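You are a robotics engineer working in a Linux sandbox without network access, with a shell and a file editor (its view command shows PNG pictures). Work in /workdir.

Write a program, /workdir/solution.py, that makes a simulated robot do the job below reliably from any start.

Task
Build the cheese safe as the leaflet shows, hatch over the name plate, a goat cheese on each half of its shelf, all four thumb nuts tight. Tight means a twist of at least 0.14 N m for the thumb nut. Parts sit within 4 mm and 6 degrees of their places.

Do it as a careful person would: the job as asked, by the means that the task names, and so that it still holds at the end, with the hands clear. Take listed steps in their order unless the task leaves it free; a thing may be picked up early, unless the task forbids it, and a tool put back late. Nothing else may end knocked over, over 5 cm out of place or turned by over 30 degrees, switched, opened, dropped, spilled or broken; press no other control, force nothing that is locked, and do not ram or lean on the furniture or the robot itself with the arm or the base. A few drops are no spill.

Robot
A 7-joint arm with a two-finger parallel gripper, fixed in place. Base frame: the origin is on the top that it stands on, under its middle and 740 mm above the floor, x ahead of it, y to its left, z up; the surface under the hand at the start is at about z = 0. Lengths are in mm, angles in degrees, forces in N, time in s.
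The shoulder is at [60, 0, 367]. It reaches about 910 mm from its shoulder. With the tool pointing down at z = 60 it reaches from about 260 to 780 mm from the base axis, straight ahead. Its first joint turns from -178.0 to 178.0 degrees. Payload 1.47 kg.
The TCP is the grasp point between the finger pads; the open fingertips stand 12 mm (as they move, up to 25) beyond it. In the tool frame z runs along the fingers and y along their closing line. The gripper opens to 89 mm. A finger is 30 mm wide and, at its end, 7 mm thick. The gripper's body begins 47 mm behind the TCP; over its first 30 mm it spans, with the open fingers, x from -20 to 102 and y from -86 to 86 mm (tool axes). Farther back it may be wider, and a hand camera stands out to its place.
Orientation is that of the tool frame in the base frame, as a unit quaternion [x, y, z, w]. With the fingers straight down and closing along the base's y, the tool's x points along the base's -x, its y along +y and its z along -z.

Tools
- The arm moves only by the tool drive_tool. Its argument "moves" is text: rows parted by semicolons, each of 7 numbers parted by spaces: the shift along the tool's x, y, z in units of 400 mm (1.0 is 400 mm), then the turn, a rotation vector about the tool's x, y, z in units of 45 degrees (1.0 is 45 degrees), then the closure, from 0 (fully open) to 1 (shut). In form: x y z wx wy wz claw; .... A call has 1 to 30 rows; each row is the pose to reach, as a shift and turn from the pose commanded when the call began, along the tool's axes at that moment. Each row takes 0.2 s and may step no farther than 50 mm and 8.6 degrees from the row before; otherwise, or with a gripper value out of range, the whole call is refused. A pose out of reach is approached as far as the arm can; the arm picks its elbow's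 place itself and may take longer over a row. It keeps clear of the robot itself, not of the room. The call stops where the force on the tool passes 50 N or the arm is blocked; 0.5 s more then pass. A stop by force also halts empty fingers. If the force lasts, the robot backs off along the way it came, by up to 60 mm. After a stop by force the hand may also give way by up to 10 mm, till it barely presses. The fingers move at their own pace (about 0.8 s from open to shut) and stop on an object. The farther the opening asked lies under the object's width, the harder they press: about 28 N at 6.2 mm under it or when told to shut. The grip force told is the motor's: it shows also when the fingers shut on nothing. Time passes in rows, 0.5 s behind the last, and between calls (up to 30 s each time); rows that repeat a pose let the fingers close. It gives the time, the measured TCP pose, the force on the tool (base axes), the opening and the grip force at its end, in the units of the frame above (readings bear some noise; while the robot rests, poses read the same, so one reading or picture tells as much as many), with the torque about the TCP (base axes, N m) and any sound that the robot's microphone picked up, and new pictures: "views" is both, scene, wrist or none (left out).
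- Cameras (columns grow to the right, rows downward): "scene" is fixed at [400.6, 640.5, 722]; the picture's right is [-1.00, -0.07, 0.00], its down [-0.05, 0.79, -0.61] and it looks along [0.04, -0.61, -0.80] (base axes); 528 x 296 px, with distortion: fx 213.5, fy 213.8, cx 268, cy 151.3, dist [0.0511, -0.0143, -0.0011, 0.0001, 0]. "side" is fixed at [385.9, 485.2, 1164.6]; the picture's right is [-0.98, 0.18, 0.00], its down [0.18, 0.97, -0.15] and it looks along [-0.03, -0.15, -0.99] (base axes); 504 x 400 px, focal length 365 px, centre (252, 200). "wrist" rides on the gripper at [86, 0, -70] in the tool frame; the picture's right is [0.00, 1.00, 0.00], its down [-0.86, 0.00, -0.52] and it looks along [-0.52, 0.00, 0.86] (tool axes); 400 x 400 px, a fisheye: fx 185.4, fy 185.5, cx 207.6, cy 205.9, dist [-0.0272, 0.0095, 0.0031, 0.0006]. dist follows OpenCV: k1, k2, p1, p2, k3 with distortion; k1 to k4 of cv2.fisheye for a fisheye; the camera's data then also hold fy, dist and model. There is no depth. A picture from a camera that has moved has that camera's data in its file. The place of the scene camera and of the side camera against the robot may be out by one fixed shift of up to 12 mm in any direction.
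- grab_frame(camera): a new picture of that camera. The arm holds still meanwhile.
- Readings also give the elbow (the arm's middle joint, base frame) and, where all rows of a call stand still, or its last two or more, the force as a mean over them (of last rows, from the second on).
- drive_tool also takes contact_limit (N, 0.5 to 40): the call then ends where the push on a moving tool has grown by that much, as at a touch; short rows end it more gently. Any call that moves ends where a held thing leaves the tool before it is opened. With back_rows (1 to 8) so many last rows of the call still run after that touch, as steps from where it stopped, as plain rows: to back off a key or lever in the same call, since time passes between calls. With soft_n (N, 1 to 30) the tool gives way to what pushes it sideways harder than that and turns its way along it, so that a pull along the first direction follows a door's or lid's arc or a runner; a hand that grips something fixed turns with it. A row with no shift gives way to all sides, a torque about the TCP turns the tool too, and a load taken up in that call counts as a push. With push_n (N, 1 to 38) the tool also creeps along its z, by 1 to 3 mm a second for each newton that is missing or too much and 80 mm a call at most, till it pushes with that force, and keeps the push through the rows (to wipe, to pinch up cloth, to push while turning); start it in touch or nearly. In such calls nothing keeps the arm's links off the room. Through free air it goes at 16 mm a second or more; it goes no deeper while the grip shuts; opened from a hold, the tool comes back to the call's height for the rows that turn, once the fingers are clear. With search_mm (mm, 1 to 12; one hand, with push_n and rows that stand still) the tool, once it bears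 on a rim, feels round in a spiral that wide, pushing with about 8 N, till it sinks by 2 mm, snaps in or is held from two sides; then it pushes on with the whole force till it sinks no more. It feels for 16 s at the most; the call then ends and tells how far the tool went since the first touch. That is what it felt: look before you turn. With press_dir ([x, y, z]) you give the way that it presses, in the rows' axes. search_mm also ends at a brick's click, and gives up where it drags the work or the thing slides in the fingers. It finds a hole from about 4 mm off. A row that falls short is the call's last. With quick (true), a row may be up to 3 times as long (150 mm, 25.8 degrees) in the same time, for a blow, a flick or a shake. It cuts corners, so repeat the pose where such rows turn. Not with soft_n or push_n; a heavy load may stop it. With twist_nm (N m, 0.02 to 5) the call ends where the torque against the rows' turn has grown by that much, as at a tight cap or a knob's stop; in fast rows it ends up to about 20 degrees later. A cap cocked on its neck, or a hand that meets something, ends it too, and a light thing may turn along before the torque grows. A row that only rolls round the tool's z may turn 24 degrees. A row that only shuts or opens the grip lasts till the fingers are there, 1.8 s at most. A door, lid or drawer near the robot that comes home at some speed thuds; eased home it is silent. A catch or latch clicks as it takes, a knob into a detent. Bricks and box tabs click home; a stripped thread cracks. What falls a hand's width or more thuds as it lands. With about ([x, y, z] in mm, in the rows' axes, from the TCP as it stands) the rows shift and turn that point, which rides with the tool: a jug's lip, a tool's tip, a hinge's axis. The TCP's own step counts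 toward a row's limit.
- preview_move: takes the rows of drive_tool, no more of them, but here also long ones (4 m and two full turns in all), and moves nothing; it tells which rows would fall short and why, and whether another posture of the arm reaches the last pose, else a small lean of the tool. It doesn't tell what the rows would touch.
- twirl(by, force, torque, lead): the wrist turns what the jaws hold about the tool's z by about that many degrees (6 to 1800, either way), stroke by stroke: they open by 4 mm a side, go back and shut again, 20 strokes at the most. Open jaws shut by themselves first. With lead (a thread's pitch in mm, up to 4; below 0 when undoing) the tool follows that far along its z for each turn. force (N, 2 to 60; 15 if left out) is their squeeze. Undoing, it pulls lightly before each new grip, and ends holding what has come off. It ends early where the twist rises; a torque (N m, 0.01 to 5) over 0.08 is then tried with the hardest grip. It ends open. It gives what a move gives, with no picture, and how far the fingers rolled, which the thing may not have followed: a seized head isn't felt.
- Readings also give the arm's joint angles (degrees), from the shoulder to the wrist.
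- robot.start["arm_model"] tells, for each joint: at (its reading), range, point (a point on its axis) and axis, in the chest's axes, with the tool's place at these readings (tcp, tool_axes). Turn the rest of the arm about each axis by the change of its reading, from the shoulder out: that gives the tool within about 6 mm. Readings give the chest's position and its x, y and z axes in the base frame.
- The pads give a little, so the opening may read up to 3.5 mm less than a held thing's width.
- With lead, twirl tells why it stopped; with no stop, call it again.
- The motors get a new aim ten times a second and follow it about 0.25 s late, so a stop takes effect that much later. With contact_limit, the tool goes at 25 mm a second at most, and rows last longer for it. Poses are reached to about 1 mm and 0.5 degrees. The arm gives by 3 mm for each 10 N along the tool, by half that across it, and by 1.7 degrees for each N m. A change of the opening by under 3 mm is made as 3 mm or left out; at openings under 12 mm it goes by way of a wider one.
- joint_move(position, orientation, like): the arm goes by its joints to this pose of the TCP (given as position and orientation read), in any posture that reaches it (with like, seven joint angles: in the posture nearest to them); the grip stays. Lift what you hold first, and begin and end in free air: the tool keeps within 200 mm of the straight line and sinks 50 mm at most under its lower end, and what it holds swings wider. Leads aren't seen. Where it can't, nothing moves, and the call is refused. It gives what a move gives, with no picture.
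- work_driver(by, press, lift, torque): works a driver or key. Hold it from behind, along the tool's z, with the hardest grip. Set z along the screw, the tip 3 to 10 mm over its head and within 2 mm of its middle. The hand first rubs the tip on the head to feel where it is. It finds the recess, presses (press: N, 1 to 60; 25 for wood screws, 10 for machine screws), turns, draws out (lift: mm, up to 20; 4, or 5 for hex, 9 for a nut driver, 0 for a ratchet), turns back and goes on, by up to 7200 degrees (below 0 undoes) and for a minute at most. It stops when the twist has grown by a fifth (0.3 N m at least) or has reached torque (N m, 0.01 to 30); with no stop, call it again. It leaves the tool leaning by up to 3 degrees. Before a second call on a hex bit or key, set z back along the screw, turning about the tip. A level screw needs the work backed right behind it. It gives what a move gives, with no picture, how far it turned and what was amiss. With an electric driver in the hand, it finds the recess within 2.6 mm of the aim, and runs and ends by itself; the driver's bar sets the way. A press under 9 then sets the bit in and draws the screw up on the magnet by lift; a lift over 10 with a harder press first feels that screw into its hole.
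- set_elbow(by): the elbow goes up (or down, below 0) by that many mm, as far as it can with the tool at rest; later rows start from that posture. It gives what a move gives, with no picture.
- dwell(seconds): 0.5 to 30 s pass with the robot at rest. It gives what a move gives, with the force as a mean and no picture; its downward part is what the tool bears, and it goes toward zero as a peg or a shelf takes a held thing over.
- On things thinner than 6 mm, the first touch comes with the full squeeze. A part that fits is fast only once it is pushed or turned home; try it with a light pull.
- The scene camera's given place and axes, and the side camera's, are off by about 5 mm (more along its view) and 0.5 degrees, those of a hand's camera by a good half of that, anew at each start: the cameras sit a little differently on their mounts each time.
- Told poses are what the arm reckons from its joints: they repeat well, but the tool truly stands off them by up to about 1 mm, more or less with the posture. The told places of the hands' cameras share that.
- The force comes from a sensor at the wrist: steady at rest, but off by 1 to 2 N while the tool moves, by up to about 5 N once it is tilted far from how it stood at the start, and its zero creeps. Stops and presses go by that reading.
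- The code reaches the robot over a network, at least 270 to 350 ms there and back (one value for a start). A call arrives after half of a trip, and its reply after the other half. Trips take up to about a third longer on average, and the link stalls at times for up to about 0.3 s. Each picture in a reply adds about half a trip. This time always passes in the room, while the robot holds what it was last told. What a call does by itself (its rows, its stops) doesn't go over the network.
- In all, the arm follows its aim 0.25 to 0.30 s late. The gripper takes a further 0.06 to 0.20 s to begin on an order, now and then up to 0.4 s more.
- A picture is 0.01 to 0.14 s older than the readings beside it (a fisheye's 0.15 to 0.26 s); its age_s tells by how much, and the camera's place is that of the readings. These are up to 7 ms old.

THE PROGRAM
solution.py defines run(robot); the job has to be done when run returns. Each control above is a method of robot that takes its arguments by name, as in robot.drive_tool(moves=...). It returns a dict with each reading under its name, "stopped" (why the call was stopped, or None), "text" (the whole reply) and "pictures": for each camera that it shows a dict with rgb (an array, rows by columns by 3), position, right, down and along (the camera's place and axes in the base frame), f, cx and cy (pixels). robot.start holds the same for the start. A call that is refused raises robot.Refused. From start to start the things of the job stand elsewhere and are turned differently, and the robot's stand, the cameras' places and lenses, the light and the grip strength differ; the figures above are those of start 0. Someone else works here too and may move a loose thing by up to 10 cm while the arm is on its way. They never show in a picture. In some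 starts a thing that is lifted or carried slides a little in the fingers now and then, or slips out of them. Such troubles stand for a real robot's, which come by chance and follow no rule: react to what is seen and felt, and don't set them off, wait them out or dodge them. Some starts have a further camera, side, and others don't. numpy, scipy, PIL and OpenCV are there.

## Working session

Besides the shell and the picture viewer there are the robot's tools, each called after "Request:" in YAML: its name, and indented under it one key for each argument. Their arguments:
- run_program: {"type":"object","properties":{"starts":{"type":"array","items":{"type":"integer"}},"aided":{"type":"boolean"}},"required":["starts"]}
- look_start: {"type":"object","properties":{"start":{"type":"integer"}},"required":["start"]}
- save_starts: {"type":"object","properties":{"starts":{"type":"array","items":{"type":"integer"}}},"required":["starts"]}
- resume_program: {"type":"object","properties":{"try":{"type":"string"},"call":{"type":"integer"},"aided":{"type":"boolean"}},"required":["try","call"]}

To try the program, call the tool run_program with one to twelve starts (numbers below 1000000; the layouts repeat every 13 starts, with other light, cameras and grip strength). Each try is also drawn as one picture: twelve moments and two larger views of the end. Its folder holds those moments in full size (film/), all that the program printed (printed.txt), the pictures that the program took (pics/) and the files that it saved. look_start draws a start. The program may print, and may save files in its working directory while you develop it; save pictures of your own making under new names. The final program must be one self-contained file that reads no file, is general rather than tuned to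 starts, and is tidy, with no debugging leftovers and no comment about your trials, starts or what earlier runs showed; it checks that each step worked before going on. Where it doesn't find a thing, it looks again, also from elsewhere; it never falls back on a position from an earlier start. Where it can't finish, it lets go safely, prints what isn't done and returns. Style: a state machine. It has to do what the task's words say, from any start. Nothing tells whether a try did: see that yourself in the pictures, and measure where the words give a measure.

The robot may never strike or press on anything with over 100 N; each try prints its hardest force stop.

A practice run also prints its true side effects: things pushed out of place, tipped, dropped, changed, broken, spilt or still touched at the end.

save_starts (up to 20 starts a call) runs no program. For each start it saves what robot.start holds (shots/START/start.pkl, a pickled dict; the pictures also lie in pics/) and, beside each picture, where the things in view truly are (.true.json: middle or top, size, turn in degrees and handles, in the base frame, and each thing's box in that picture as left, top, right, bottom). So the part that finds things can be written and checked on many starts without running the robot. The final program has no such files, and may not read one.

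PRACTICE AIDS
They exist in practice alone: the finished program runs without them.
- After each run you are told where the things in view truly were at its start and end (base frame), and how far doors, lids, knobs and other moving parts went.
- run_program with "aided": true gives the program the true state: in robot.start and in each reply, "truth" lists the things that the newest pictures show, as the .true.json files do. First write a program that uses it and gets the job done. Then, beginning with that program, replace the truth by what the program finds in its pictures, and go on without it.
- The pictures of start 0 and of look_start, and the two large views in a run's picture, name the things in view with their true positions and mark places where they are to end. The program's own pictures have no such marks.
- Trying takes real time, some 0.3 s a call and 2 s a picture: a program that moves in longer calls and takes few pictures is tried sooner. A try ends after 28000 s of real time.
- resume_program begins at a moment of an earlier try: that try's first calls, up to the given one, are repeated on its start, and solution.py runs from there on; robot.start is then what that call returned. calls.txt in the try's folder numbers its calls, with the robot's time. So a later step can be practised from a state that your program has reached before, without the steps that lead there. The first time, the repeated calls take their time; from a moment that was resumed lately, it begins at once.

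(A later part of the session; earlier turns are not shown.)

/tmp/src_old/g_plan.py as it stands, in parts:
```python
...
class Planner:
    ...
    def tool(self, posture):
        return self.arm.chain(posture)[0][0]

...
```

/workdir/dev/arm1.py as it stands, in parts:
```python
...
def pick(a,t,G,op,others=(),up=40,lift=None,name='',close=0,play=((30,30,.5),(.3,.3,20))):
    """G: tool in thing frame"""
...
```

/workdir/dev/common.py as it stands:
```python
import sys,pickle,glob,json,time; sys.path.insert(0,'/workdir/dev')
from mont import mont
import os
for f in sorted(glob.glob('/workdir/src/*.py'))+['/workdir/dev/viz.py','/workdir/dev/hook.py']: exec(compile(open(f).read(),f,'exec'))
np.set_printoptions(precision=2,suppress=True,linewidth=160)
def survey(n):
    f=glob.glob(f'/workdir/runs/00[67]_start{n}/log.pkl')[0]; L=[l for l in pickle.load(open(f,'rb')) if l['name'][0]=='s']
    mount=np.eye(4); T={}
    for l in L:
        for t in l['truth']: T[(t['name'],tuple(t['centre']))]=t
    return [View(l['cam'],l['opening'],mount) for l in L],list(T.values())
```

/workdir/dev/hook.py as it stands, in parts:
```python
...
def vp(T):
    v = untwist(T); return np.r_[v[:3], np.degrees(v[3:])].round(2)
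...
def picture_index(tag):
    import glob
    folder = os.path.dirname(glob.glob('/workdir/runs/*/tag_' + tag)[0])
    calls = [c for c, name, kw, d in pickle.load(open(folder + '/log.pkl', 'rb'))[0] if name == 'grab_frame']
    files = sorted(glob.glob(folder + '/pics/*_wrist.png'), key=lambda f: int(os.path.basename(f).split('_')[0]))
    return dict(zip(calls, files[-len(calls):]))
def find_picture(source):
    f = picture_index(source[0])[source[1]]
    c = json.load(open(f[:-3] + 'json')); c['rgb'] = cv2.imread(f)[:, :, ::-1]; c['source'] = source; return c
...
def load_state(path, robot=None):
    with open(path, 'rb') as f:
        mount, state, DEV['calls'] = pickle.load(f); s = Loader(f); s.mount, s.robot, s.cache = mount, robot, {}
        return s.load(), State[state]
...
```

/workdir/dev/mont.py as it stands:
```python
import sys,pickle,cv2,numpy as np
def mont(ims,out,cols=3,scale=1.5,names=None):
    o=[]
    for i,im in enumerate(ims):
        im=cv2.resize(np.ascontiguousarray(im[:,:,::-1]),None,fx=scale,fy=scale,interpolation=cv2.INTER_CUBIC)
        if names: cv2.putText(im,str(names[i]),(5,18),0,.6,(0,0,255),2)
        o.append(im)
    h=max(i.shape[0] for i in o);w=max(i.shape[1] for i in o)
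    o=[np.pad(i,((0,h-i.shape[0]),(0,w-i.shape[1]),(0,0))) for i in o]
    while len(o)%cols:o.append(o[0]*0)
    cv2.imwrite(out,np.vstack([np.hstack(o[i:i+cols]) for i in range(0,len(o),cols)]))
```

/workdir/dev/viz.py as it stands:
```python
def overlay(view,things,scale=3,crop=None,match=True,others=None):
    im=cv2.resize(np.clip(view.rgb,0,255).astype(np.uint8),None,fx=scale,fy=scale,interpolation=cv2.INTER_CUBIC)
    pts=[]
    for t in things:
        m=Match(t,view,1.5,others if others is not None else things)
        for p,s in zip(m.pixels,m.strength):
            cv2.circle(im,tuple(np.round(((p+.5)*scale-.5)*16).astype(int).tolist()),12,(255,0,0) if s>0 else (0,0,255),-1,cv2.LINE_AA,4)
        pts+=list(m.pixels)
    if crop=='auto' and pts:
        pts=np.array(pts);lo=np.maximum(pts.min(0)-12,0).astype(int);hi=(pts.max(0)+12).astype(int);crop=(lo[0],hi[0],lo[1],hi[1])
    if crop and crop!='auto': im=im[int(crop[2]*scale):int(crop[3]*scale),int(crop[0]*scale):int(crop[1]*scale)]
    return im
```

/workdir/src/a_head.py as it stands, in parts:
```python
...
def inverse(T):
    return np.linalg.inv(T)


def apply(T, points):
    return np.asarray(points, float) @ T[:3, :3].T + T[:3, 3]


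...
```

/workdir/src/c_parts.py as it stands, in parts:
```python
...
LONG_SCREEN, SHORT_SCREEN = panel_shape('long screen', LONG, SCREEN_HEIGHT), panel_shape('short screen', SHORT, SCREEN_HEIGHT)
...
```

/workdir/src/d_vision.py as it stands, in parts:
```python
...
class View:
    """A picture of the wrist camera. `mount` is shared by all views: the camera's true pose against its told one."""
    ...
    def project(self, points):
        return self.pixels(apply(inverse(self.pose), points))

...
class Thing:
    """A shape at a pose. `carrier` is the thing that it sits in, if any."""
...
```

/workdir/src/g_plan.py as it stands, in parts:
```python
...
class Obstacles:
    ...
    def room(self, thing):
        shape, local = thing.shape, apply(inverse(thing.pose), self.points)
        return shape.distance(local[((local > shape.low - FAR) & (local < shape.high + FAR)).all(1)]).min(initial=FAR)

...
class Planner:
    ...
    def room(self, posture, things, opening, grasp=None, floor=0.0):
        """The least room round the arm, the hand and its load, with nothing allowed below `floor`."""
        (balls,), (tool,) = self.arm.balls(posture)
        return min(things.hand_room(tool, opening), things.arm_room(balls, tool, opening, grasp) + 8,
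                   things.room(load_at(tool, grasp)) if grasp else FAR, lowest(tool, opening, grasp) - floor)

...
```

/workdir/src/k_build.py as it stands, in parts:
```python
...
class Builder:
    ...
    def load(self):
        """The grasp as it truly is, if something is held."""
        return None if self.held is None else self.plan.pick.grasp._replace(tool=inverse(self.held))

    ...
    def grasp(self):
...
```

```bash
cd /workdir; cat > dev/lg.py <<'E'
import sys,pickle,numpy as np
from scipy.spatial.transform import Rotation as R
L=pickle.load(open('/workdir/runs/%s/log.pkl'%sys.argv[1],'rb'))[0];a,b=int(sys.argv[2]),int(sys.argv[3]);k=int(sys.argv[4]) if len(sys.argv)>4 else 1
z=None
for c,n,kw,d in L:
    if a<=c<=b and isinstance(d,dict) and 'position' in d:
        r=R.from_quat(d['orientation']);w=np.r_[d['force'],d['wrist_torque']]
        if z is None: z=w;p0=np.array(d['position']);r0=r;x=r.apply([1,0,0]);yaw=R.from_euler('z',-np.arctan2(x[1],x[0]));print('at',p0,w)
        f=lambda v,m='%.1f':' '.join(m%x for x in v)
        if (c-a)%k==0: print(c,n[0]+str(kw.get('moves','').count(';')+1),f(yaw.apply(d['position']-p0)),'|',f(yaw.apply((r*r0.inv()).as_rotvec(degrees=True))),'|F',f(yaw.apply((w-z)[:3])),'M',f(yaw.apply((w-z)[3:]),'%.2f'),d['opening'],(d['stopped'] or '')[:30])
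E
python dev/lg.py 020_start2 643 729 2
cat > dev/pic.py <<'E'
exec(open('/workdir/dev/common.py').read())
tag=glob.glob('/workdir/runs/%s/tag_*'%sys.argv[1])[0].split('tag_')[1];I=picture_index(tag);C=[min(I,key=lambda k:abs(k-int(c))) for c in sys.argv[4:]]
mont([cv2.imread(I[c])[:,:,::-1] for c in C],'/workdir/v/a.png',int(sys.argv[2]),float(sys.argv[3]),C)
E
python dev/pic.py 020_start2 3 1 250 254 642
```

```text
at [348.9  28.9 243.4] [ 0.3   0.4   0.   -0.07  0.04  0.  ]
643 d1 0.0 0.0 0.0 | 0.0 0.0 0.0 |F 0.0 0.0 0.0 M 0.00 0.00 0.00 8.1 
645 d1 5.2 0.0 -2.8 | 0.5 5.0 0.1 |F -0.1 -0.1 -0.1 M 0.03 -0.04 0.01 8.1 
647 d1 5.2 -0.1 -4.1 | 0.5 5.0 0.1 |F -0.1 0.0 -0.1 M -0.00 -0.01 0.01 8.1 
649 d1 4.9 -0.2 -5.8 | 0.5 5.0 0.1 |F -0.4 -0.1 1.3 M 0.03 -0.04 0.01 8.1 
651 d5 5.7 0.8 -5.8 | 0.4 4.9 0.1 |F 0.1 -0.1 1.1 M -0.03 -0.06 -0.01 8.1 
653 d5 7.1 -0.2 -5.7 | 0.5 5.0 0.1 |F -0.3 0.0 0.2 M 0.01 -0.04 0.00 8.1 
655 d5 6.6 -0.5 -5.7 | 0.6 5.0 0.2 |F -0.1 0.4 2.7 M -0.01 -0.06 0.00 8.1 
657 d5 5.0 -0.3 -5.9 | 0.4 4.9 0.1 |F 0.3 -0.3 3.1 M -0.04 -0.08 -0.01 8.1 
659 d5 6.5 -0.8 -5.9 | 0.4 4.9 0.1 |F -0.2 -0.1 2.3 M -0.01 -0.11 -0.01 8.1 
661 d5 4.9 -0.3 -6.0 | 0.4 4.9 0.1 |F -0.1 -0.5 3.3 M 0.02 -0.11 0.00 8.1 
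663 d5 7.3 -0.6 -5.9 | 0.5 5.0 0.1 |F -0.6 -0.2 2.5 M 0.01 -0.09 0.00 8.1 
665 d5 5.7 -1.3 -6.0 | 0.4 4.9 0.1 |F 0.1 -0.3 2.1 M -0.00 -0.08 -0.02 8.1 
667 d5 7.8 -1.6 -6.1 | 0.5 5.0 0.1 |F -0.4 0.0 1.2 M 0.02 -0.09 0.01 8.1 
669 d5 6.4 -1.9 -6.4 | 0.4 4.9 0.1 |F -0.3 -0.1 2.4 M -0.00 -0.08 -0.01 8.1 
671 d5 5.2 -1.8 -6.3 | 0.4 4.9 0.1 |F -0.3 -0.3 2.3 M 0.04 -0.07 0.00 8.1 
673 d5 8.0 -2.1 -6.1 | 0.5 5.0 0.1 |F -0.4 0.2 1.9 M 0.01 -0.05 0.00 8.1 
675 d5 4.0 -0.5 -6.4 | 0.4 4.9 0.1 |F -0.4 -0.5 1.6 M 0.01 -0.08 0.00 8.1 
677 d5 4.0 -0.5 -6.5 | 0.5 5.0 0.1 |F -0.2 -0.1 0.7 M -0.00 -0.03 -0.01 8.1 
679 d5 3.9 -1.0 -6.6 | 0.4 4.9 0.1 |F 0.1 -0.5 3.5 M -0.02 -0.11 -0.01 8.1 
681 d5 2.5 -0.7 -7.9 | 0.5 5.0 0.1 |F -0.2 -0.2 0.3 M 0.02 -0.02 0.00 8.1 
683 d1 2.5 -0.2 -9.5 | 0.3 5.2 0.1 |F -2.1 0.3 -0.1 M 0.06 0.10 0.01 8.1 
685 d1 2.6 -0.7 -9.4 | 0.4 5.3 0.1 |F -2.9 -0.6 -0.2 M 0.01 0.15 0.00 8.1 
687 d1 1.6 -1.1 -10.8 | 0.3 4.4 0.1 |F -0.2 -0.2 -0.2 M 0.04 -0.04 0.00 8.1 
689 d1 -0.1 -0.6 -10.5 | 0.5 3.9 0.1 |F -0.1 0.0 -0.1 M 0.01 -0.04 0.00 8.1 
691 d1 -0.9 -1.4 -10.9 | 0.6 2.9 0.1 |F 0.1 -0.0 -0.3 M 0.01 -0.00 -0.01 8.1 
693 d1 -2.5 -1.0 -11.3 | 0.7 2.0 0.1 |F -0.0 -0.1 -0.2 M -0.01 -0.02 -0.01 8.1 
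695 d1 -2.6 -1.1 -11.4 | 0.5 1.4 0.1 |F -0.2 -0.2 -0.2 M 0.03 -0.06 -0.01 8.1 
697 d1 -3.8 -0.7 -11.7 | 0.4 0.2 0.2 |F -0.1 -0.2 -0.1 M 0.02 -0.04 0.00 8.1 
699 d1 -4.0 -0.4 -14.4 | 0.5 0.2 0.0 |F -0.2 -0.1 0.0 M -0.00 -0.04 -0.01 8.1 
701 d1 -4.1 -0.7 -17.6 | 0.5 0.2 0.0 |F -0.3 -0.3 -0.1 M 0.03 -0.04 -0.01 8.1 
703 d2 -3.9 -0.4 -27.5 | 0.5 0.2 0.0 |F 0.6 -0.2 0.2 M 0.06 -0.06 -0.01 8.1 
705 d2 -3.5 -0.7 -35.8 | 0.7 0.2 -0.1 |F 4.7 -0.3 4.9 M 0.04 0.15 -0.04 8.1 
707 d2 -2.2 -0.2 -45.6 | 0.6 0.8 -0.1 |F 5.8 -0.2 5.9 M 0.02 0.14 0.01 8.1 
709 d2 -1.5 -0.6 -56.8 | 1.0 1.2 -0.2 |F 1.1 -0.1 1.5 M 0.06 0.04 0.00 8.1 
711 d2 -1.0 -0.7 -66.8 | 1.0 1.4 -0.2 |F 1.1 -0.4 1.9 M 0.04 0.17 -0.01 8.1 
713 d2 -1.1 -0.6 -76.9 | 0.9 1.5 0.2 |F 3.1 0.5 1.8 M 0.04 0.08 -0.06 8.1 
715 d2 -1.0 -0.6 -86.2 | 0.9 1.4 0.3 |F -0.1 -0.1 0.3 M 0.02 -0.02 -0.02 8.1 
717 d2 -0.8 0.0 -96.2 | 0.8 1.4 0.3 |F 0.3 -1.1 0.7 M -0.01 -0.01 -0.01 8.1 
719 d2 -0.9 0.1 -105.7 | 0.8 1.4 0.1 |F 1.9 -0.4 0.7 M 0.04 -0.00 0.00 8.1 
721 d2 -1.1 0.2 -115.3 | 0.7 1.3 0.0 |F 0.6 -2.3 0.9 M -0.08 -0.09 -0.03 8.1 
723 d2 -1.1 0.1 -125.3 | 0.8 1.5 0.1 |F 1.1 -0.9 0.7 M -0.06 0.01 -0.01 8.1 
725 d2 -1.2 -0.2 -135.2 | 0.8 1.4 0.1 |F 0.7 -0.9 0.6 M -0.04 -0.04 -0.03 8.1 
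727 d2 -1.1 0.0 -145.1 | 0.7 1.4 0.1 |F 0.6 -1.6 1.9 M -0.11 0.04 -0.02 8.1 
729 d1 -1.1 0.2 -145.4 | 0.7 1.6 -0.0 |F 2.2 -1.6 6.1 M -0.10 0.17 0.00 8.1 
```

View /workdir/v/a.png

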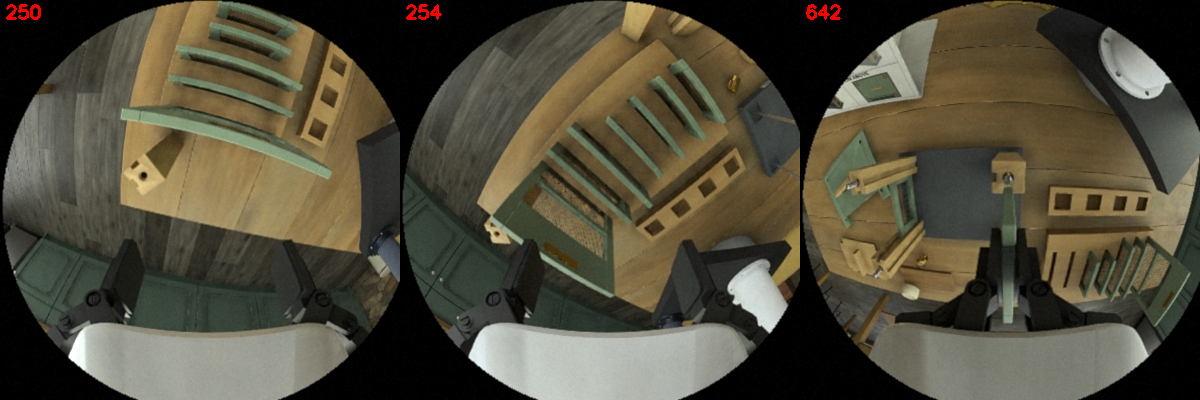

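```bash
cd /workdir; cat >> dev/common.py <<'E'
def state(run,call):
    fs=sorted(glob.glob('/workdir/runs/%s/st/*.pkl'%run),key=lambda f:(int(os.path.basename(f).split('_')[0]),os.path.getmtime(f)))
    return load_state([f for f in fs if int(os.path.basename(f).split('_')[0])<=call][-1])[0]
def pic(run,call,mount):
    tag=glob.glob('/workdir/runs/%s/tag_*'%run)[0].split('tag_')[1];op=pickle.load(open('/workdir/runs/%s/log.pkl'%run,'rb'))[1]
    call=min(picture_index(tag),key=lambda k:abs(k-call));return View(find_picture((tag,call)),op[call],mount)
E
cat > /tmp/a.py <<'E'
exec(open('/workdir/dev/common.py').read())
R='020_start2';b=state(R,643);m=b.arm.mount;ims=[]
v=pic(R,642,m);t=Thing(SHORT_SCREEN,v.tool@b.held);print(vp(b.held@b.plan.pick.grasp.tool))
ims.append(overlay(v,[t]+b.room.things,6,(180,240,140,260)))
t0=Thing(SHORT_SCREEN,v.tool@inverse(b.plan.pick.grasp.tool))
ims.append(overlay(v,[t0],6,(180,240,140,260)))
ims.append(overlay(v,[],6,(180,240,140,260)))
b=state(R,635);v=pic(R,632,m);ims.append(overlay(v,[b.thing],6,(180,240,140,260)))
print(v.project(apply(b.thing.pose,[[50.6,0,66],[50.6,0,22],[-50.6,0,66]])))
mont(ims,'v/a.png',4,.9)
E
python /tmp/a.py
```

```text
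[-1.67  0.35 -0.57 -0.28  0.41  0.53]
[[208.12 188.74]
 [207.69 177.51]
 [207.69 291.27]]
```

View /workdir/v/a.png

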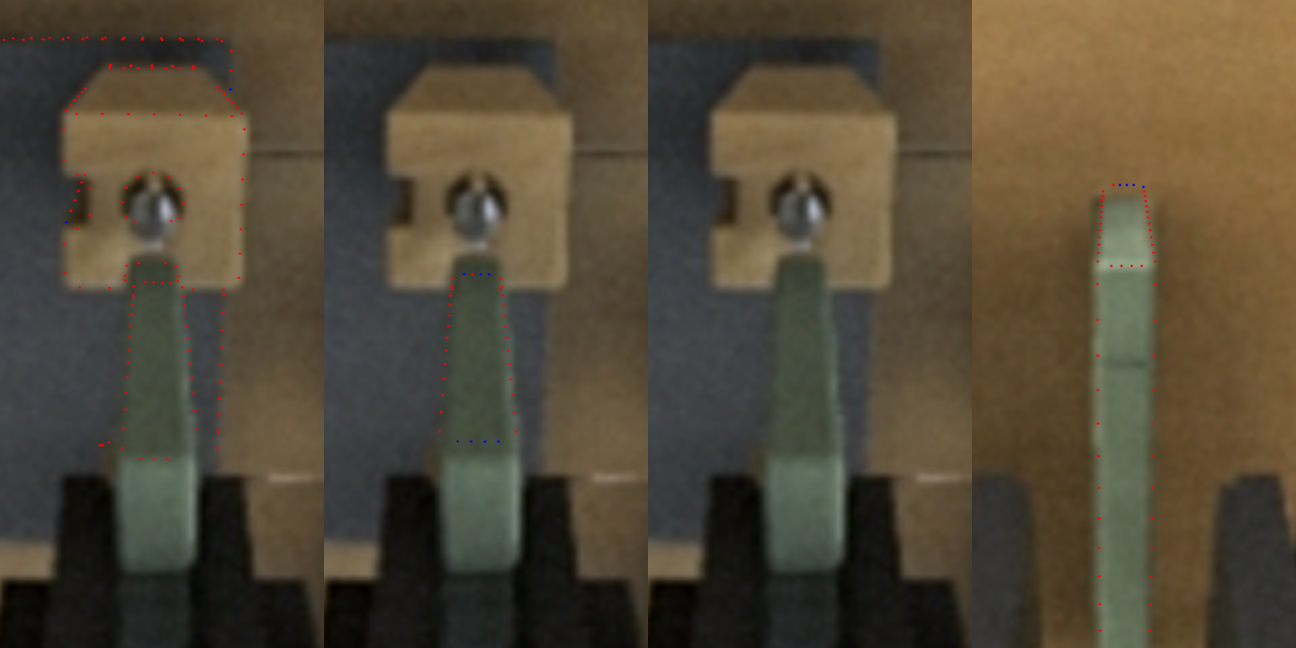

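```bash
cd /workdir; wc -l src/*.py dev/*.py
```

```text
   109 src/a_head.py
   139 src/b_shape.py
   166 src/c_parts.py
   328 src/d_vision.py
   147 src/e_find.py
   113 src/f_arm.py
   251 src/g_plan.py
   151 src/h_robot.py
   136 src/i_room.py
    68 src/j_seat.py
   355 src/k_build.py
    50 dev/arm0.py
    88 dev/arm1.py
    17 dev/common.py
    26 dev/dimfit.py
    14 dev/dims.py
    48 dev/dims2.py
    32 dev/dims3.py
    24 dev/dims4.py
    54 dev/e1.py
    18 dev/e2.py
    12 dev/e3.py
    31 dev/e4.py
    19 dev/e5.py
    19 dev/e6.py
    15 dev/e7.py
    23 dev/e8.py
    18 dev/hand.py
    95 dev/hook.py
    40 dev/kin0.py
    14 dev/leaf.py
    10 dev/lg.py
    51 dev/lib0.py
     4 dev/m.py
    11 dev/mont.py
    18 dev/ortho.py
     3 dev/pic.py
    48 dev/shapes0.py
     5 dev/t1.py
     6 dev/t10.py
     7 dev/t11.py
     6 dev/t12.py
    23 dev/t13.py
    10 dev/t14.py
    14 dev/t15.py
     4 dev/t16.py
    11 dev/t17.py
    12 dev/t18.py
    20 dev/t19.py
    19 dev/t2.py
    23 dev/t20.py
     3 dev/t21.py
    14 dev/t22.py
    11 dev/t23.py
    17 dev/t24.py
    16 dev/t25.py
    10 dev/t26.py
     5 dev/t27.py
    24 dev/t28.py
    11 dev/t3.py
     9 dev/t4.py
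    19 dev/t5.py
    43 dev/t6.py
     7 dev/t7.py
    12 dev/t8.py
    48 dev/t9.py
     9 dev/tr.py
    12 dev/viz.py
    35 dev/world.py
  3230 total
```

```bash
cd /workdir; cat src/a_head.py src/b_shape.py src/c_parts.py
```

```text
"""Builds the cheese safe of the leaflet.

A state machine (class Builder) works through the leaflet's steps. Parts are found and measured by fitting edge
models to pictures of the wrist camera, moves are planned against those models, and joints are made by touch.
Lengths are in mm, angles in degrees, forces in N; a pose is a 4 x 4 matrix.
"""
import copy
import enum
import functools
import itertools
import math
from collections import Counter, namedtuple

import cv2
import numpy as np
from scipy import ndimage
from scipy.spatial import cKDTree
from scipy.spatial.transform import Rotation

X, Y, Z = np.eye(3)
LEVEL = np.eye(4)


class Trouble(Exception):
    """A step did not work as planned."""


# ---------------------------------------------------------------- poses

def unit(v):
    v = np.asarray(v, float)
    return v / np.maximum(np.linalg.norm(v, axis=-1, keepdims=True), 1e-12)


def pose(rot=None, at=(0, 0, 0)):
    T = np.eye(4)
    if rot is not None:
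        T[:3, :3] = rot
    T[:3, 3] = at
    return T


def shift(x=0.0, y=0.0, z=0.0):
    return pose(None, (x, y, z))


def turn(axis, degrees):
    return pose(Rotation.from_rotvec(np.asarray(axis, float) * math.radians(degrees)).as_matrix())


def flat(x, y, yaw, z=0.0):
    return shift(x, y, z) @ turn(Z, yaw)


def inverse(T):
    return np.linalg.inv(T)


def apply(T, points):
    return np.asarray(points, float) @ T[:3, :3].T + T[:3, 3]


def twist(v):
    """The pose for a shift v[:3] and a rotation vector v[3:] in radians."""
    return pose(Rotation.from_rotvec(v[3:]).as_matrix(), v[:3])


def untwist(T):
    return np.r_[T[:3, 3], Rotation.from_matrix(T[:3, :3]).as_rotvec()]


def apart(A, B):
    """Distance and angle between two poses."""
    v = untwist(inverse(A) @ B)
    return np.linalg.norm(v[:3]), math.degrees(np.linalg.norm(v[3:]))


def blend(A, B, share):
    return A @ twist(untwist(inverse(A) @ B) * share)


def bearing(v):
    return math.degrees(math.atan2(v[1], v[0]))


def angle(a, b):
    return math.degrees(math.acos(np.clip(unit(a) @ unit(b), -1, 1)))


def wrap(degrees, period=360.0):
    return (degrees + period / 2) % period - period / 2


def levelled(T):
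    """The pose turned about its origin, the short way, until its z axis points straight up."""
    axis = np.cross(T[:3, 2], Z)
    return pose(turn(unit(axis), angle(T[:3, 2], Z))[:3, :3] @ T[:3, :3], T[:3, 3])


def about(pivot, T):
    """The motion T, carried out about a pivot instead of the origin."""
    return shift(*pivot) @ T @ shift(*-np.asarray(pivot, float))


def downward(at, yaw, lean=0.0):
    """A tool pose with the fingers down, the camera on the side `yaw`, the fingertips swung to that side by `lean`."""
    return flat(at[0], at[1], yaw, at[2]) @ turn(X, 180) @ turn(Y, lean)


# ---------------------------------------------------------------- models of the things

class Shape:
    """Solids (boxes and cylinders along z) with points on the edges that a picture shows of them.

    A shape with a tint is found by its outline alone, as a patch that is yellower (1) or paler (-1) than wood."""

    def __init__(self, name, step, tint=0):
        self.name, self.step, self.tint = name, step, tint
        self.boxes = np.zeros((0, 2, 3))
        self.cylinders = np.zeros((0, 5))
        self.points, self.tangents = np.zeros((0, 3)), np.zeros((0, 3))
        self.limbs, self.spans, self.ids = np.zeros(0), np.zeros(0), np.zeros(0, int)
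        self.mirrors = [LEVEL]  # the motions that leave the thing looking the same
        self.colour, self.painted, self.unpainted = None, np.zeros((0, 3)), np.zeros((0, 3))

    def box(self, x0, x1, y0, y1, z0, z1):
        self.boxes = np.concatenate([self.boxes, np.sort([[[x0, y0, z0], [x1, y1, z1]]], axis=1)])

    def cylinder(self, x, y, radius, z0, z1):
        self.cylinders = np.vstack([self.cylinders, [x, y, radius, z0, z1]])

    def _add(self, points, tangents, span, limb=0.0):
        n = len(points)
        self.ids = np.r_[self.ids, np.full(n, self.ids.max(initial=-1) + 1)]
        self.points = np.vstack([self.points, points])
        self.tangents = np.vstack([self.tangents, np.broadcast_to(tangents, (n, 3))])
        self.limbs, self.spans = np.r_[self.limbs, np.full(n, limb)], np.r_[self.spans, np.full(n, span)]

    def line(self, a, b, step=None, limb=0.0):
        a, b = np.array(a, float), np.array(b, float)
        length = np.linalg.norm(b - a)
        n = max(1, int(length / (step or self.step) + 0.37))
        self._add(a + np.outer((np.arange(n) + 0.5) / n, b - a), unit(b - a), length / n, limb)

    def loop(self, corners, z, step=None):
        for a, b in zip(corners, corners[1:] + corners[:1]):
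            self.line((*a, z), (*b, z), step)

    def prism(self, corners, z0, z1, step=None):
        self.loop(corners, z0, step)
        self.loop(corners, z1, step)
        for corner in corners:
            self.line((*corner, z0), (*corner, z1), step)

    def ring(self, x, y, radius, z, n):
        a = np.arange(n) * 2 * np.pi / n
        self._add(np.c_[x + radius * np.cos(a), y + radius * np.sin(a), np.full(n, z)],
                  np.c_[-np.sin(a), np.cos(a), np.zeros(n)], 2 * np.pi * radius / n)

    def sides(self, x, y, radius, z0, z1, step=None):
        """The two outlines of a cylinder, which move with the point of view."""
        for side in (1, -1):
            self.line((x, y, z0), (x, y, z1), step, side * radius)

    def paint(self, colour, inside, outside=()):
        """Points that show the thing's colour, and points beside it that do not."""
        self.colour, self.painted, self.unpainted = colour, np.reshape(inside, (-1, 3)), np.reshape(outside, (-1, 3))

    def edges(self, eye):
        """The edge points as seen from `eye`."""
        if not self.limbs.any():
            return self.points
        across = unit(np.cross(self.tangents, eye - self.points))
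        return self.points + across * self.limbs[:, None]

    def hides(self, eye, points, slack=0.25):
        """Which of the points have a solid between them and `eye`."""
        ray = points - eye
        ray = np.where(np.abs(ray) < 1e-9, 1e-9, ray)
        end = (1 - 0.6 / np.linalg.norm(ray, axis=1))[:, None]
        hidden = np.zeros(len(points), bool)
        if len(self.boxes):
            t0 = (self.boxes[:, 0] + slack - eye) / ray[:, None]
            t1 = (self.boxes[:, 1] - slack - eye) / ray[:, None]
            enter, leave = np.minimum(t0, t1).max(2), np.maximum(t0, t1).min(2)
            hidden |= ((enter < leave) & (enter < end) & (leave > 0)).any(1)
        if len(self.cylinders):
            c = self.cylinders
            offset = eye[:2] - c[:, :2]
            a, b = (ray[:, :2] ** 2).sum(1)[:, None], ray[:, :2] @ offset.T
            gap = b * b - a * ((offset ** 2).sum(1) - (c[:, 2] - slack) ** 2)
            root = np.sqrt(np.maximum(gap, 0))
            t0, t1 = (c[:, 3] + slack - eye[2]) / ray[:, 2:], (c[:, 4] - slack - eye[2]) / ray[:, 2:]
            enter = np.maximum((-b - root) / a, np.minimum(t0, t1))
            leave = np.minimum((-b + root) / a, np.maximum(t0, t1))
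            hidden |= ((gap > 0) & (enter < leave) & (enter < end) & (leave > 0)).any(1)
        return hidden

    def inner_side(self, eye, points, tangents):
        """For edge points on the outline, the side (1 or -1) on which the solids lie; 0 for other points."""
        ray = points - eye
        across = unit(np.cross(tangents, ray)) * 1.3
        return self.hides(eye, eye + 2 * (ray + across)).astype(int) - self.hides(eye, eye + 2 * (ray - across))

    def distance(self, points):
        """Signed distance from the points to the solids."""
        best = np.full(points.shape[:-1], 1e4)
        beyond = [np.abs(points - (lo + hi) / 2) - (hi - lo) / 2 for lo, hi in self.boxes]
        beyond += [np.stack([np.hypot(points[..., 0] - x, points[..., 1] - y) - r,
                             np.abs(points[..., 2] - (z0 + z1) / 2) - (z1 - z0) / 2], -1)
                   for x, y, r, z0, z1 in self.cylinders]
        for d in beyond:
            best = np.minimum(best, np.linalg.norm(np.maximum(d, 0), axis=-1) + np.minimum(d.max(-1), 0))
        return best

    def finish(self):
        c = self.cylinders
        self.low = np.vstack([self.boxes[:, 0], np.c_[c[:, :2] - c[:, 2:3], c[:, 3]]]).min(0)
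        self.high = np.vstack([self.boxes[:, 1], np.c_[c[:, :2] + c[:, 2:3], c[:, 4]]]).max(0)
        self.middle, self.radius = (self.low + self.high) / 2, np.linalg.norm(self.high - self.low) / 2
        self.skin = self._skin()
        return self

    def _skin(self, step=9):
        """Points spread over the solids' surface."""
        def spread(a, b):
            return np.linspace(a, b, math.ceil((b - a) / step) + 1)
        points = [list(itertools.product(*map(spread, lo, hi))) for lo, hi in self.boxes]
        points += [oval(r, r, z, math.ceil(r)) + (x, y, 0) for x, y, r, z0, z1 in self.cylinders for z in spread(z0, z1)]
        points = np.vstack(points)
        points = points[self.distance(points) > -0.1]
        order = np.argsort(-np.linalg.norm(points - self.middle, axis=1))
        return points[order][np.unique(np.round(points[order] / (0.8 * step)), axis=0, return_index=True)[1]]


def rectangle(x0, x1, y0, y1):
    return [(x0, y0), (x1, y0), (x1, y1), (x0, y1)]


def oval(x, y, z, n=12):
    a = np.arange(n) * 2 * np.pi / n
    return np.c_[x * np.cos(a), y * np.sin(a), np.full(n, z)]


def border(x, y, z):
    return [(a * x, b * y, z) for a in (-1, -0.5, 0, 0.5, 1) for b in (-1, -0.5, 0, 0.5, 1) if max(abs(a), abs(b)) == 1]


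ROD_X, ROD_Y, ROD_TOP = 90.0, 62.0, 184.0
SOCKET_FLOOR, DECK = 20.0, 25.0
POST_HEIGHT, SCREEN_HEIGHT, HATCH_HEIGHT, SHELF_PLATE, ROOF_PLATE, NUT_HEIGHT = 145.0, 66.0, 174.0, 8.0, 10.0, 28.0
LONG, SHORT, THICK = 78.6, 50.6, 3.9
SLOT_FLOOR, RACK_TOP, TRAY_TOP = 6.0, 28.0, 20.0
RACK_SLOTS, TRAY_SOCKETS = np.arange(-120.0, 121, 40), (-96.0, -32.0, 32.0, 96.0)
CORNERS = ((-1, -1), (1, -1), (1, 1), (-1, 1))


def base_shape():
    s, half = Shape('base', 6), 15.8
    s.box(-114, 114, -86, 86, 4, SOCKET_FLOOR)
    s.box(half - ROD_X, ROD_X - half, -86, 86, 4, DECK)
    s.box(-114, 114, half - ROD_Y, ROD_Y - half, 4, DECK)
    s.prism(rectangle(-114, 114, -86, 86), 4, DECK)
    for side in (1, -1):
        s.box(side * 114, side * (ROD_X + half), -86, 86, 4, DECK)
        s.box(-114, 114, side * 86, side * (ROD_Y + half), 4, DECK)
    for a, b in CORNERS:
        x, y = a * ROD_X, b * ROD_Y
        s.loop(rectangle(x - half, x + half, y - half, y + half), DECK)
        s.loop(rectangle(x - half, x + half, y - half, y + half), SOCKET_FLOOR)
        s.cylinder(x, y, 2.75, SOCKET_FLOOR, ROD_TOP)
        s.sides(x, y, 2.75, 40, 160, 12)
        s.sides(x, y, 2.75, 172, 182, 3)
    s.paint('slate', border(107, 79, DECK), border(126, 98, DECK))
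    return s.finish()


def post_shape():
    """The grooves are in the faces toward +x and +y."""
    s, h, w, d = Shape('post', 4), 15.0, 4.6, 10.5
    s.box(-h, d, -h, d, 0, POST_HEIGHT)
    for corner in ((-h, h, -h, -w), (-h, -w, -h, h), (w, h, w, h)):
        s.box(*corner, 0, POST_HEIGHT)
    outline = [(-h, -h), (h, -h), (h, -w), (d, -w), (d, w), (h, w), (h, h), (w, h), (w, d), (-w, d), (-w, h), (-h, h)]
    for z in (0, POST_HEIGHT):
        s.loop(outline, z)
        s.ring(0, 0, 5.15, z, 12)
    for corner in outline:
        s.line((*corner, 0), (*corner, POST_HEIGHT), 10)
    s.mirrors.append(about((0, 0, POST_HEIGHT / 2), turn(unit(X + Y), 180)))
    return s.finish()


def panel_shape(name, half, height):
    s = Shape(name, 5)
    s.box(-half, half, -THICK, THICK, 0, height)
    for a, b in CORNERS:
        s.line((a * half, b * THICK, 0), (a * half, b * THICK, height))
        s.line((-half, a * THICK, max(b, 0) * height), (half, a * THICK, max(b, 0) * height))
        s.line((a * half, -2.7, max(b, 0) * height), (a * half, 2.7, max(b, 0) * height), 1.3)
    s.mirrors.append(turn(Z, 180))
    return s.finish()


def hatch_shape():
    """The brass pull is on the face toward -y."""
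    s = panel_shape('hatch', LONG, HATCH_HEIGHT)
    s.mirrors = [LEVEL]
    s.loop(rectangle(-21.5, 21.5, -THICK - 2, -THICK), 170)
    return s


def shelf_shape():
    s, x, y, back, front = Shape('shelf', 6), 74.4, 46.4, 66.0, -57.0
    s.box(-94, 94, -y, y, 0, SHELF_PLATE)
    s.box(-x, x, front, back, 0, SHELF_PLATE)
    s.prism([(-x, front), (x, front), (x, -y), (94, -y), (94, y), (x, y), (x, back), (-x, back), (-x, y), (-94, y),
             (-94, -y), (-x, -y)], 0, SHELF_PLATE)
    s.box(-5.6, 5.6, -40, 40, 0, 33)
    s.prism(rectangle(-5.6, 5.6, -40, 40), SHELF_PLATE, 33)
    return s.finish()


def roof_shape():
    s, x, y, ear, notch = Shape('roof', 6), 109.3, 81.2, 80.4, -57.0
    s.box(-x, x, notch, y, 0, ROOF_PLATE)
    for side in (1, -1):
        s.box(side * ear, side * x, -y, y, 0, ROOF_PLATE)
    for a, b in CORNERS:
        s.ring(a * ROD_X, b * ROD_Y, 3.6, ROOF_PLATE, 10)
    s.prism([(-x, -y), (-ear, -y), (-ear, notch), (ear, notch), (ear, -y), (x, -y), (x, y), (-x, y)], 0, ROOF_PLATE)
    s.box(-38.5, 38.5, -6.6, 6.6, 31.5, 43)
    s.prism(rectangle(-38.5, 38.5, -6.6, 6.6), 31.5, 43)
    s.paint('green', border(100, 50, ROOF_PLATE))
    return s.finish()


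def nut_shape():
    s, neck = Shape('nut', 2.5, tint=1), 11.5
    s.cylinder(0, 0, 8, 0, neck + 1)
    s.cylinder(0, 0, 10, neck, NUT_HEIGHT)
    s.sides(0, 0, 8, 0, neck)
    s.sides(0, 0, 10, neck, NUT_HEIGHT)
    for radius, z in ((8, 0), (10, neck), (10, NUT_HEIGHT)):
        s.ring(0, 0, radius, z, 16)
    s.mirrors = [turn(Z, a) for a in range(0, 360, 30)]
    return s.finish()


def cheese_shape():
    s = Shape('cheese', 4, tint=-1)
    s.cylinder(0, 0, 25, 5, 25)
    s.cylinder(0, 0, 21, 0, 30)
    s.sides(0, 0, 25, 5, 25)
    for radius, z in ((21, 30), (25, 25), (25, 5)):
        s.ring(0, 0, radius, z, 28)
    s.mirrors = [turn(Z, a) for a in range(0, 360, 30)]
    return s.finish()


def block_shape(name, x, y, height, step=8):
    s = Shape(name, step)
    s.paint('wood', border(x - 8, y - 8, height))
    s.box(-x, x, -y, y, 0, height)
    s.prism(rectangle(-x, x, -y, y), 0, height)
    return s.finish()


def tray_shape():
    s, half = Shape('tray', 5), 15.7
    s.box(-122, 122, -27, 27, 0, SLOT_FLOOR)
    s.prism(rectangle(-122, 122, -27, 27), 0, TRAY_TOP)
    for side in (1, -1):
        s.box(-122, 122, side * half, side * 27, 0, TRAY_TOP)
    for x in TRAY_SOCKETS:
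        s.loop(rectangle(x - half, x + half, -half, half), TRAY_TOP)
    walls = [-122] + [x + side * half for x in TRAY_SOCKETS for side in (-1, 1)] + [122]
    for x0, x1 in zip(walls[::2], walls[1::2]):
        s.box(x0, x1, -27, 27, 0, TRAY_TOP)
    return s.finish()


def rack_shape(filled):
    """The block whose slots hold the panels across its x axis, with or without their top edges."""
    s = block_shape('rack', 138, 92, RACK_TOP)
    for x, panel in zip(RACK_SLOTS, RACKED if filled else ()):
        s.loop(rectangle(x - THICK, x + THICK, panel.low[0], panel.high[0]), SLOT_FLOOR + panel.high[2], 8)
    return s


def leaflet_shape():
    """A card that faces -y, with the prop behind it; it stands as LEANING_BACK has it."""
    s, x, top = Shape('leaflet', 15), 211.0, 302.0
    s.box(-x, x, 0.5, 6, 0, top)
    s.box(-170, 170, 6, 170, 0, 200)
    corners = [(-x, 0, 0), (x, 0, 0), (x, 0, top), (-x, 0, top)]
    for a, b in zip(corners, corners[1:] + corners[:1]):
        s.line(a, b)
    s.paint('paper', [(u, 0, z) for z in (12, 150, 290) for u in np.linspace(12 - x, x - 12, 7)],
            [(u, 0, z) for z in (12, 150, 290) for u in (-x - 15, x + 15)]
            + [(u, y, z) for y, z in ((-18, -16), (0, 330)) for u in (-150, 0, 150)])
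    return s.finish()


BASE, POST, SHELF, ROOF, NUT, CHEESE = base_shape(), post_shape(), shelf_shape(), roof_shape(), nut_shape(), cheese_shape()
LONG_SCREEN, SHORT_SCREEN = panel_shape('long screen', LONG, SCREEN_HEIGHT), panel_shape('short screen', SHORT, SCREEN_HEIGHT)
HATCH = hatch_shape()
RACKED = [SHORT_SCREEN] * 4 + [LONG_SCREEN] * 2 + [HATCH]
PLAIN_POST = block_shape('post', 15, 15, POST_HEIGHT, 5)
TRAY, BOARD, LEAFLET = tray_shape(), block_shape('board', 75, 31, 8), leaflet_shape()
RACK, FULL_RACK = rack_shape(False), rack_shape(True)
LEANING_BACK = shift(z=5.4) @ turn(X, -30)
```

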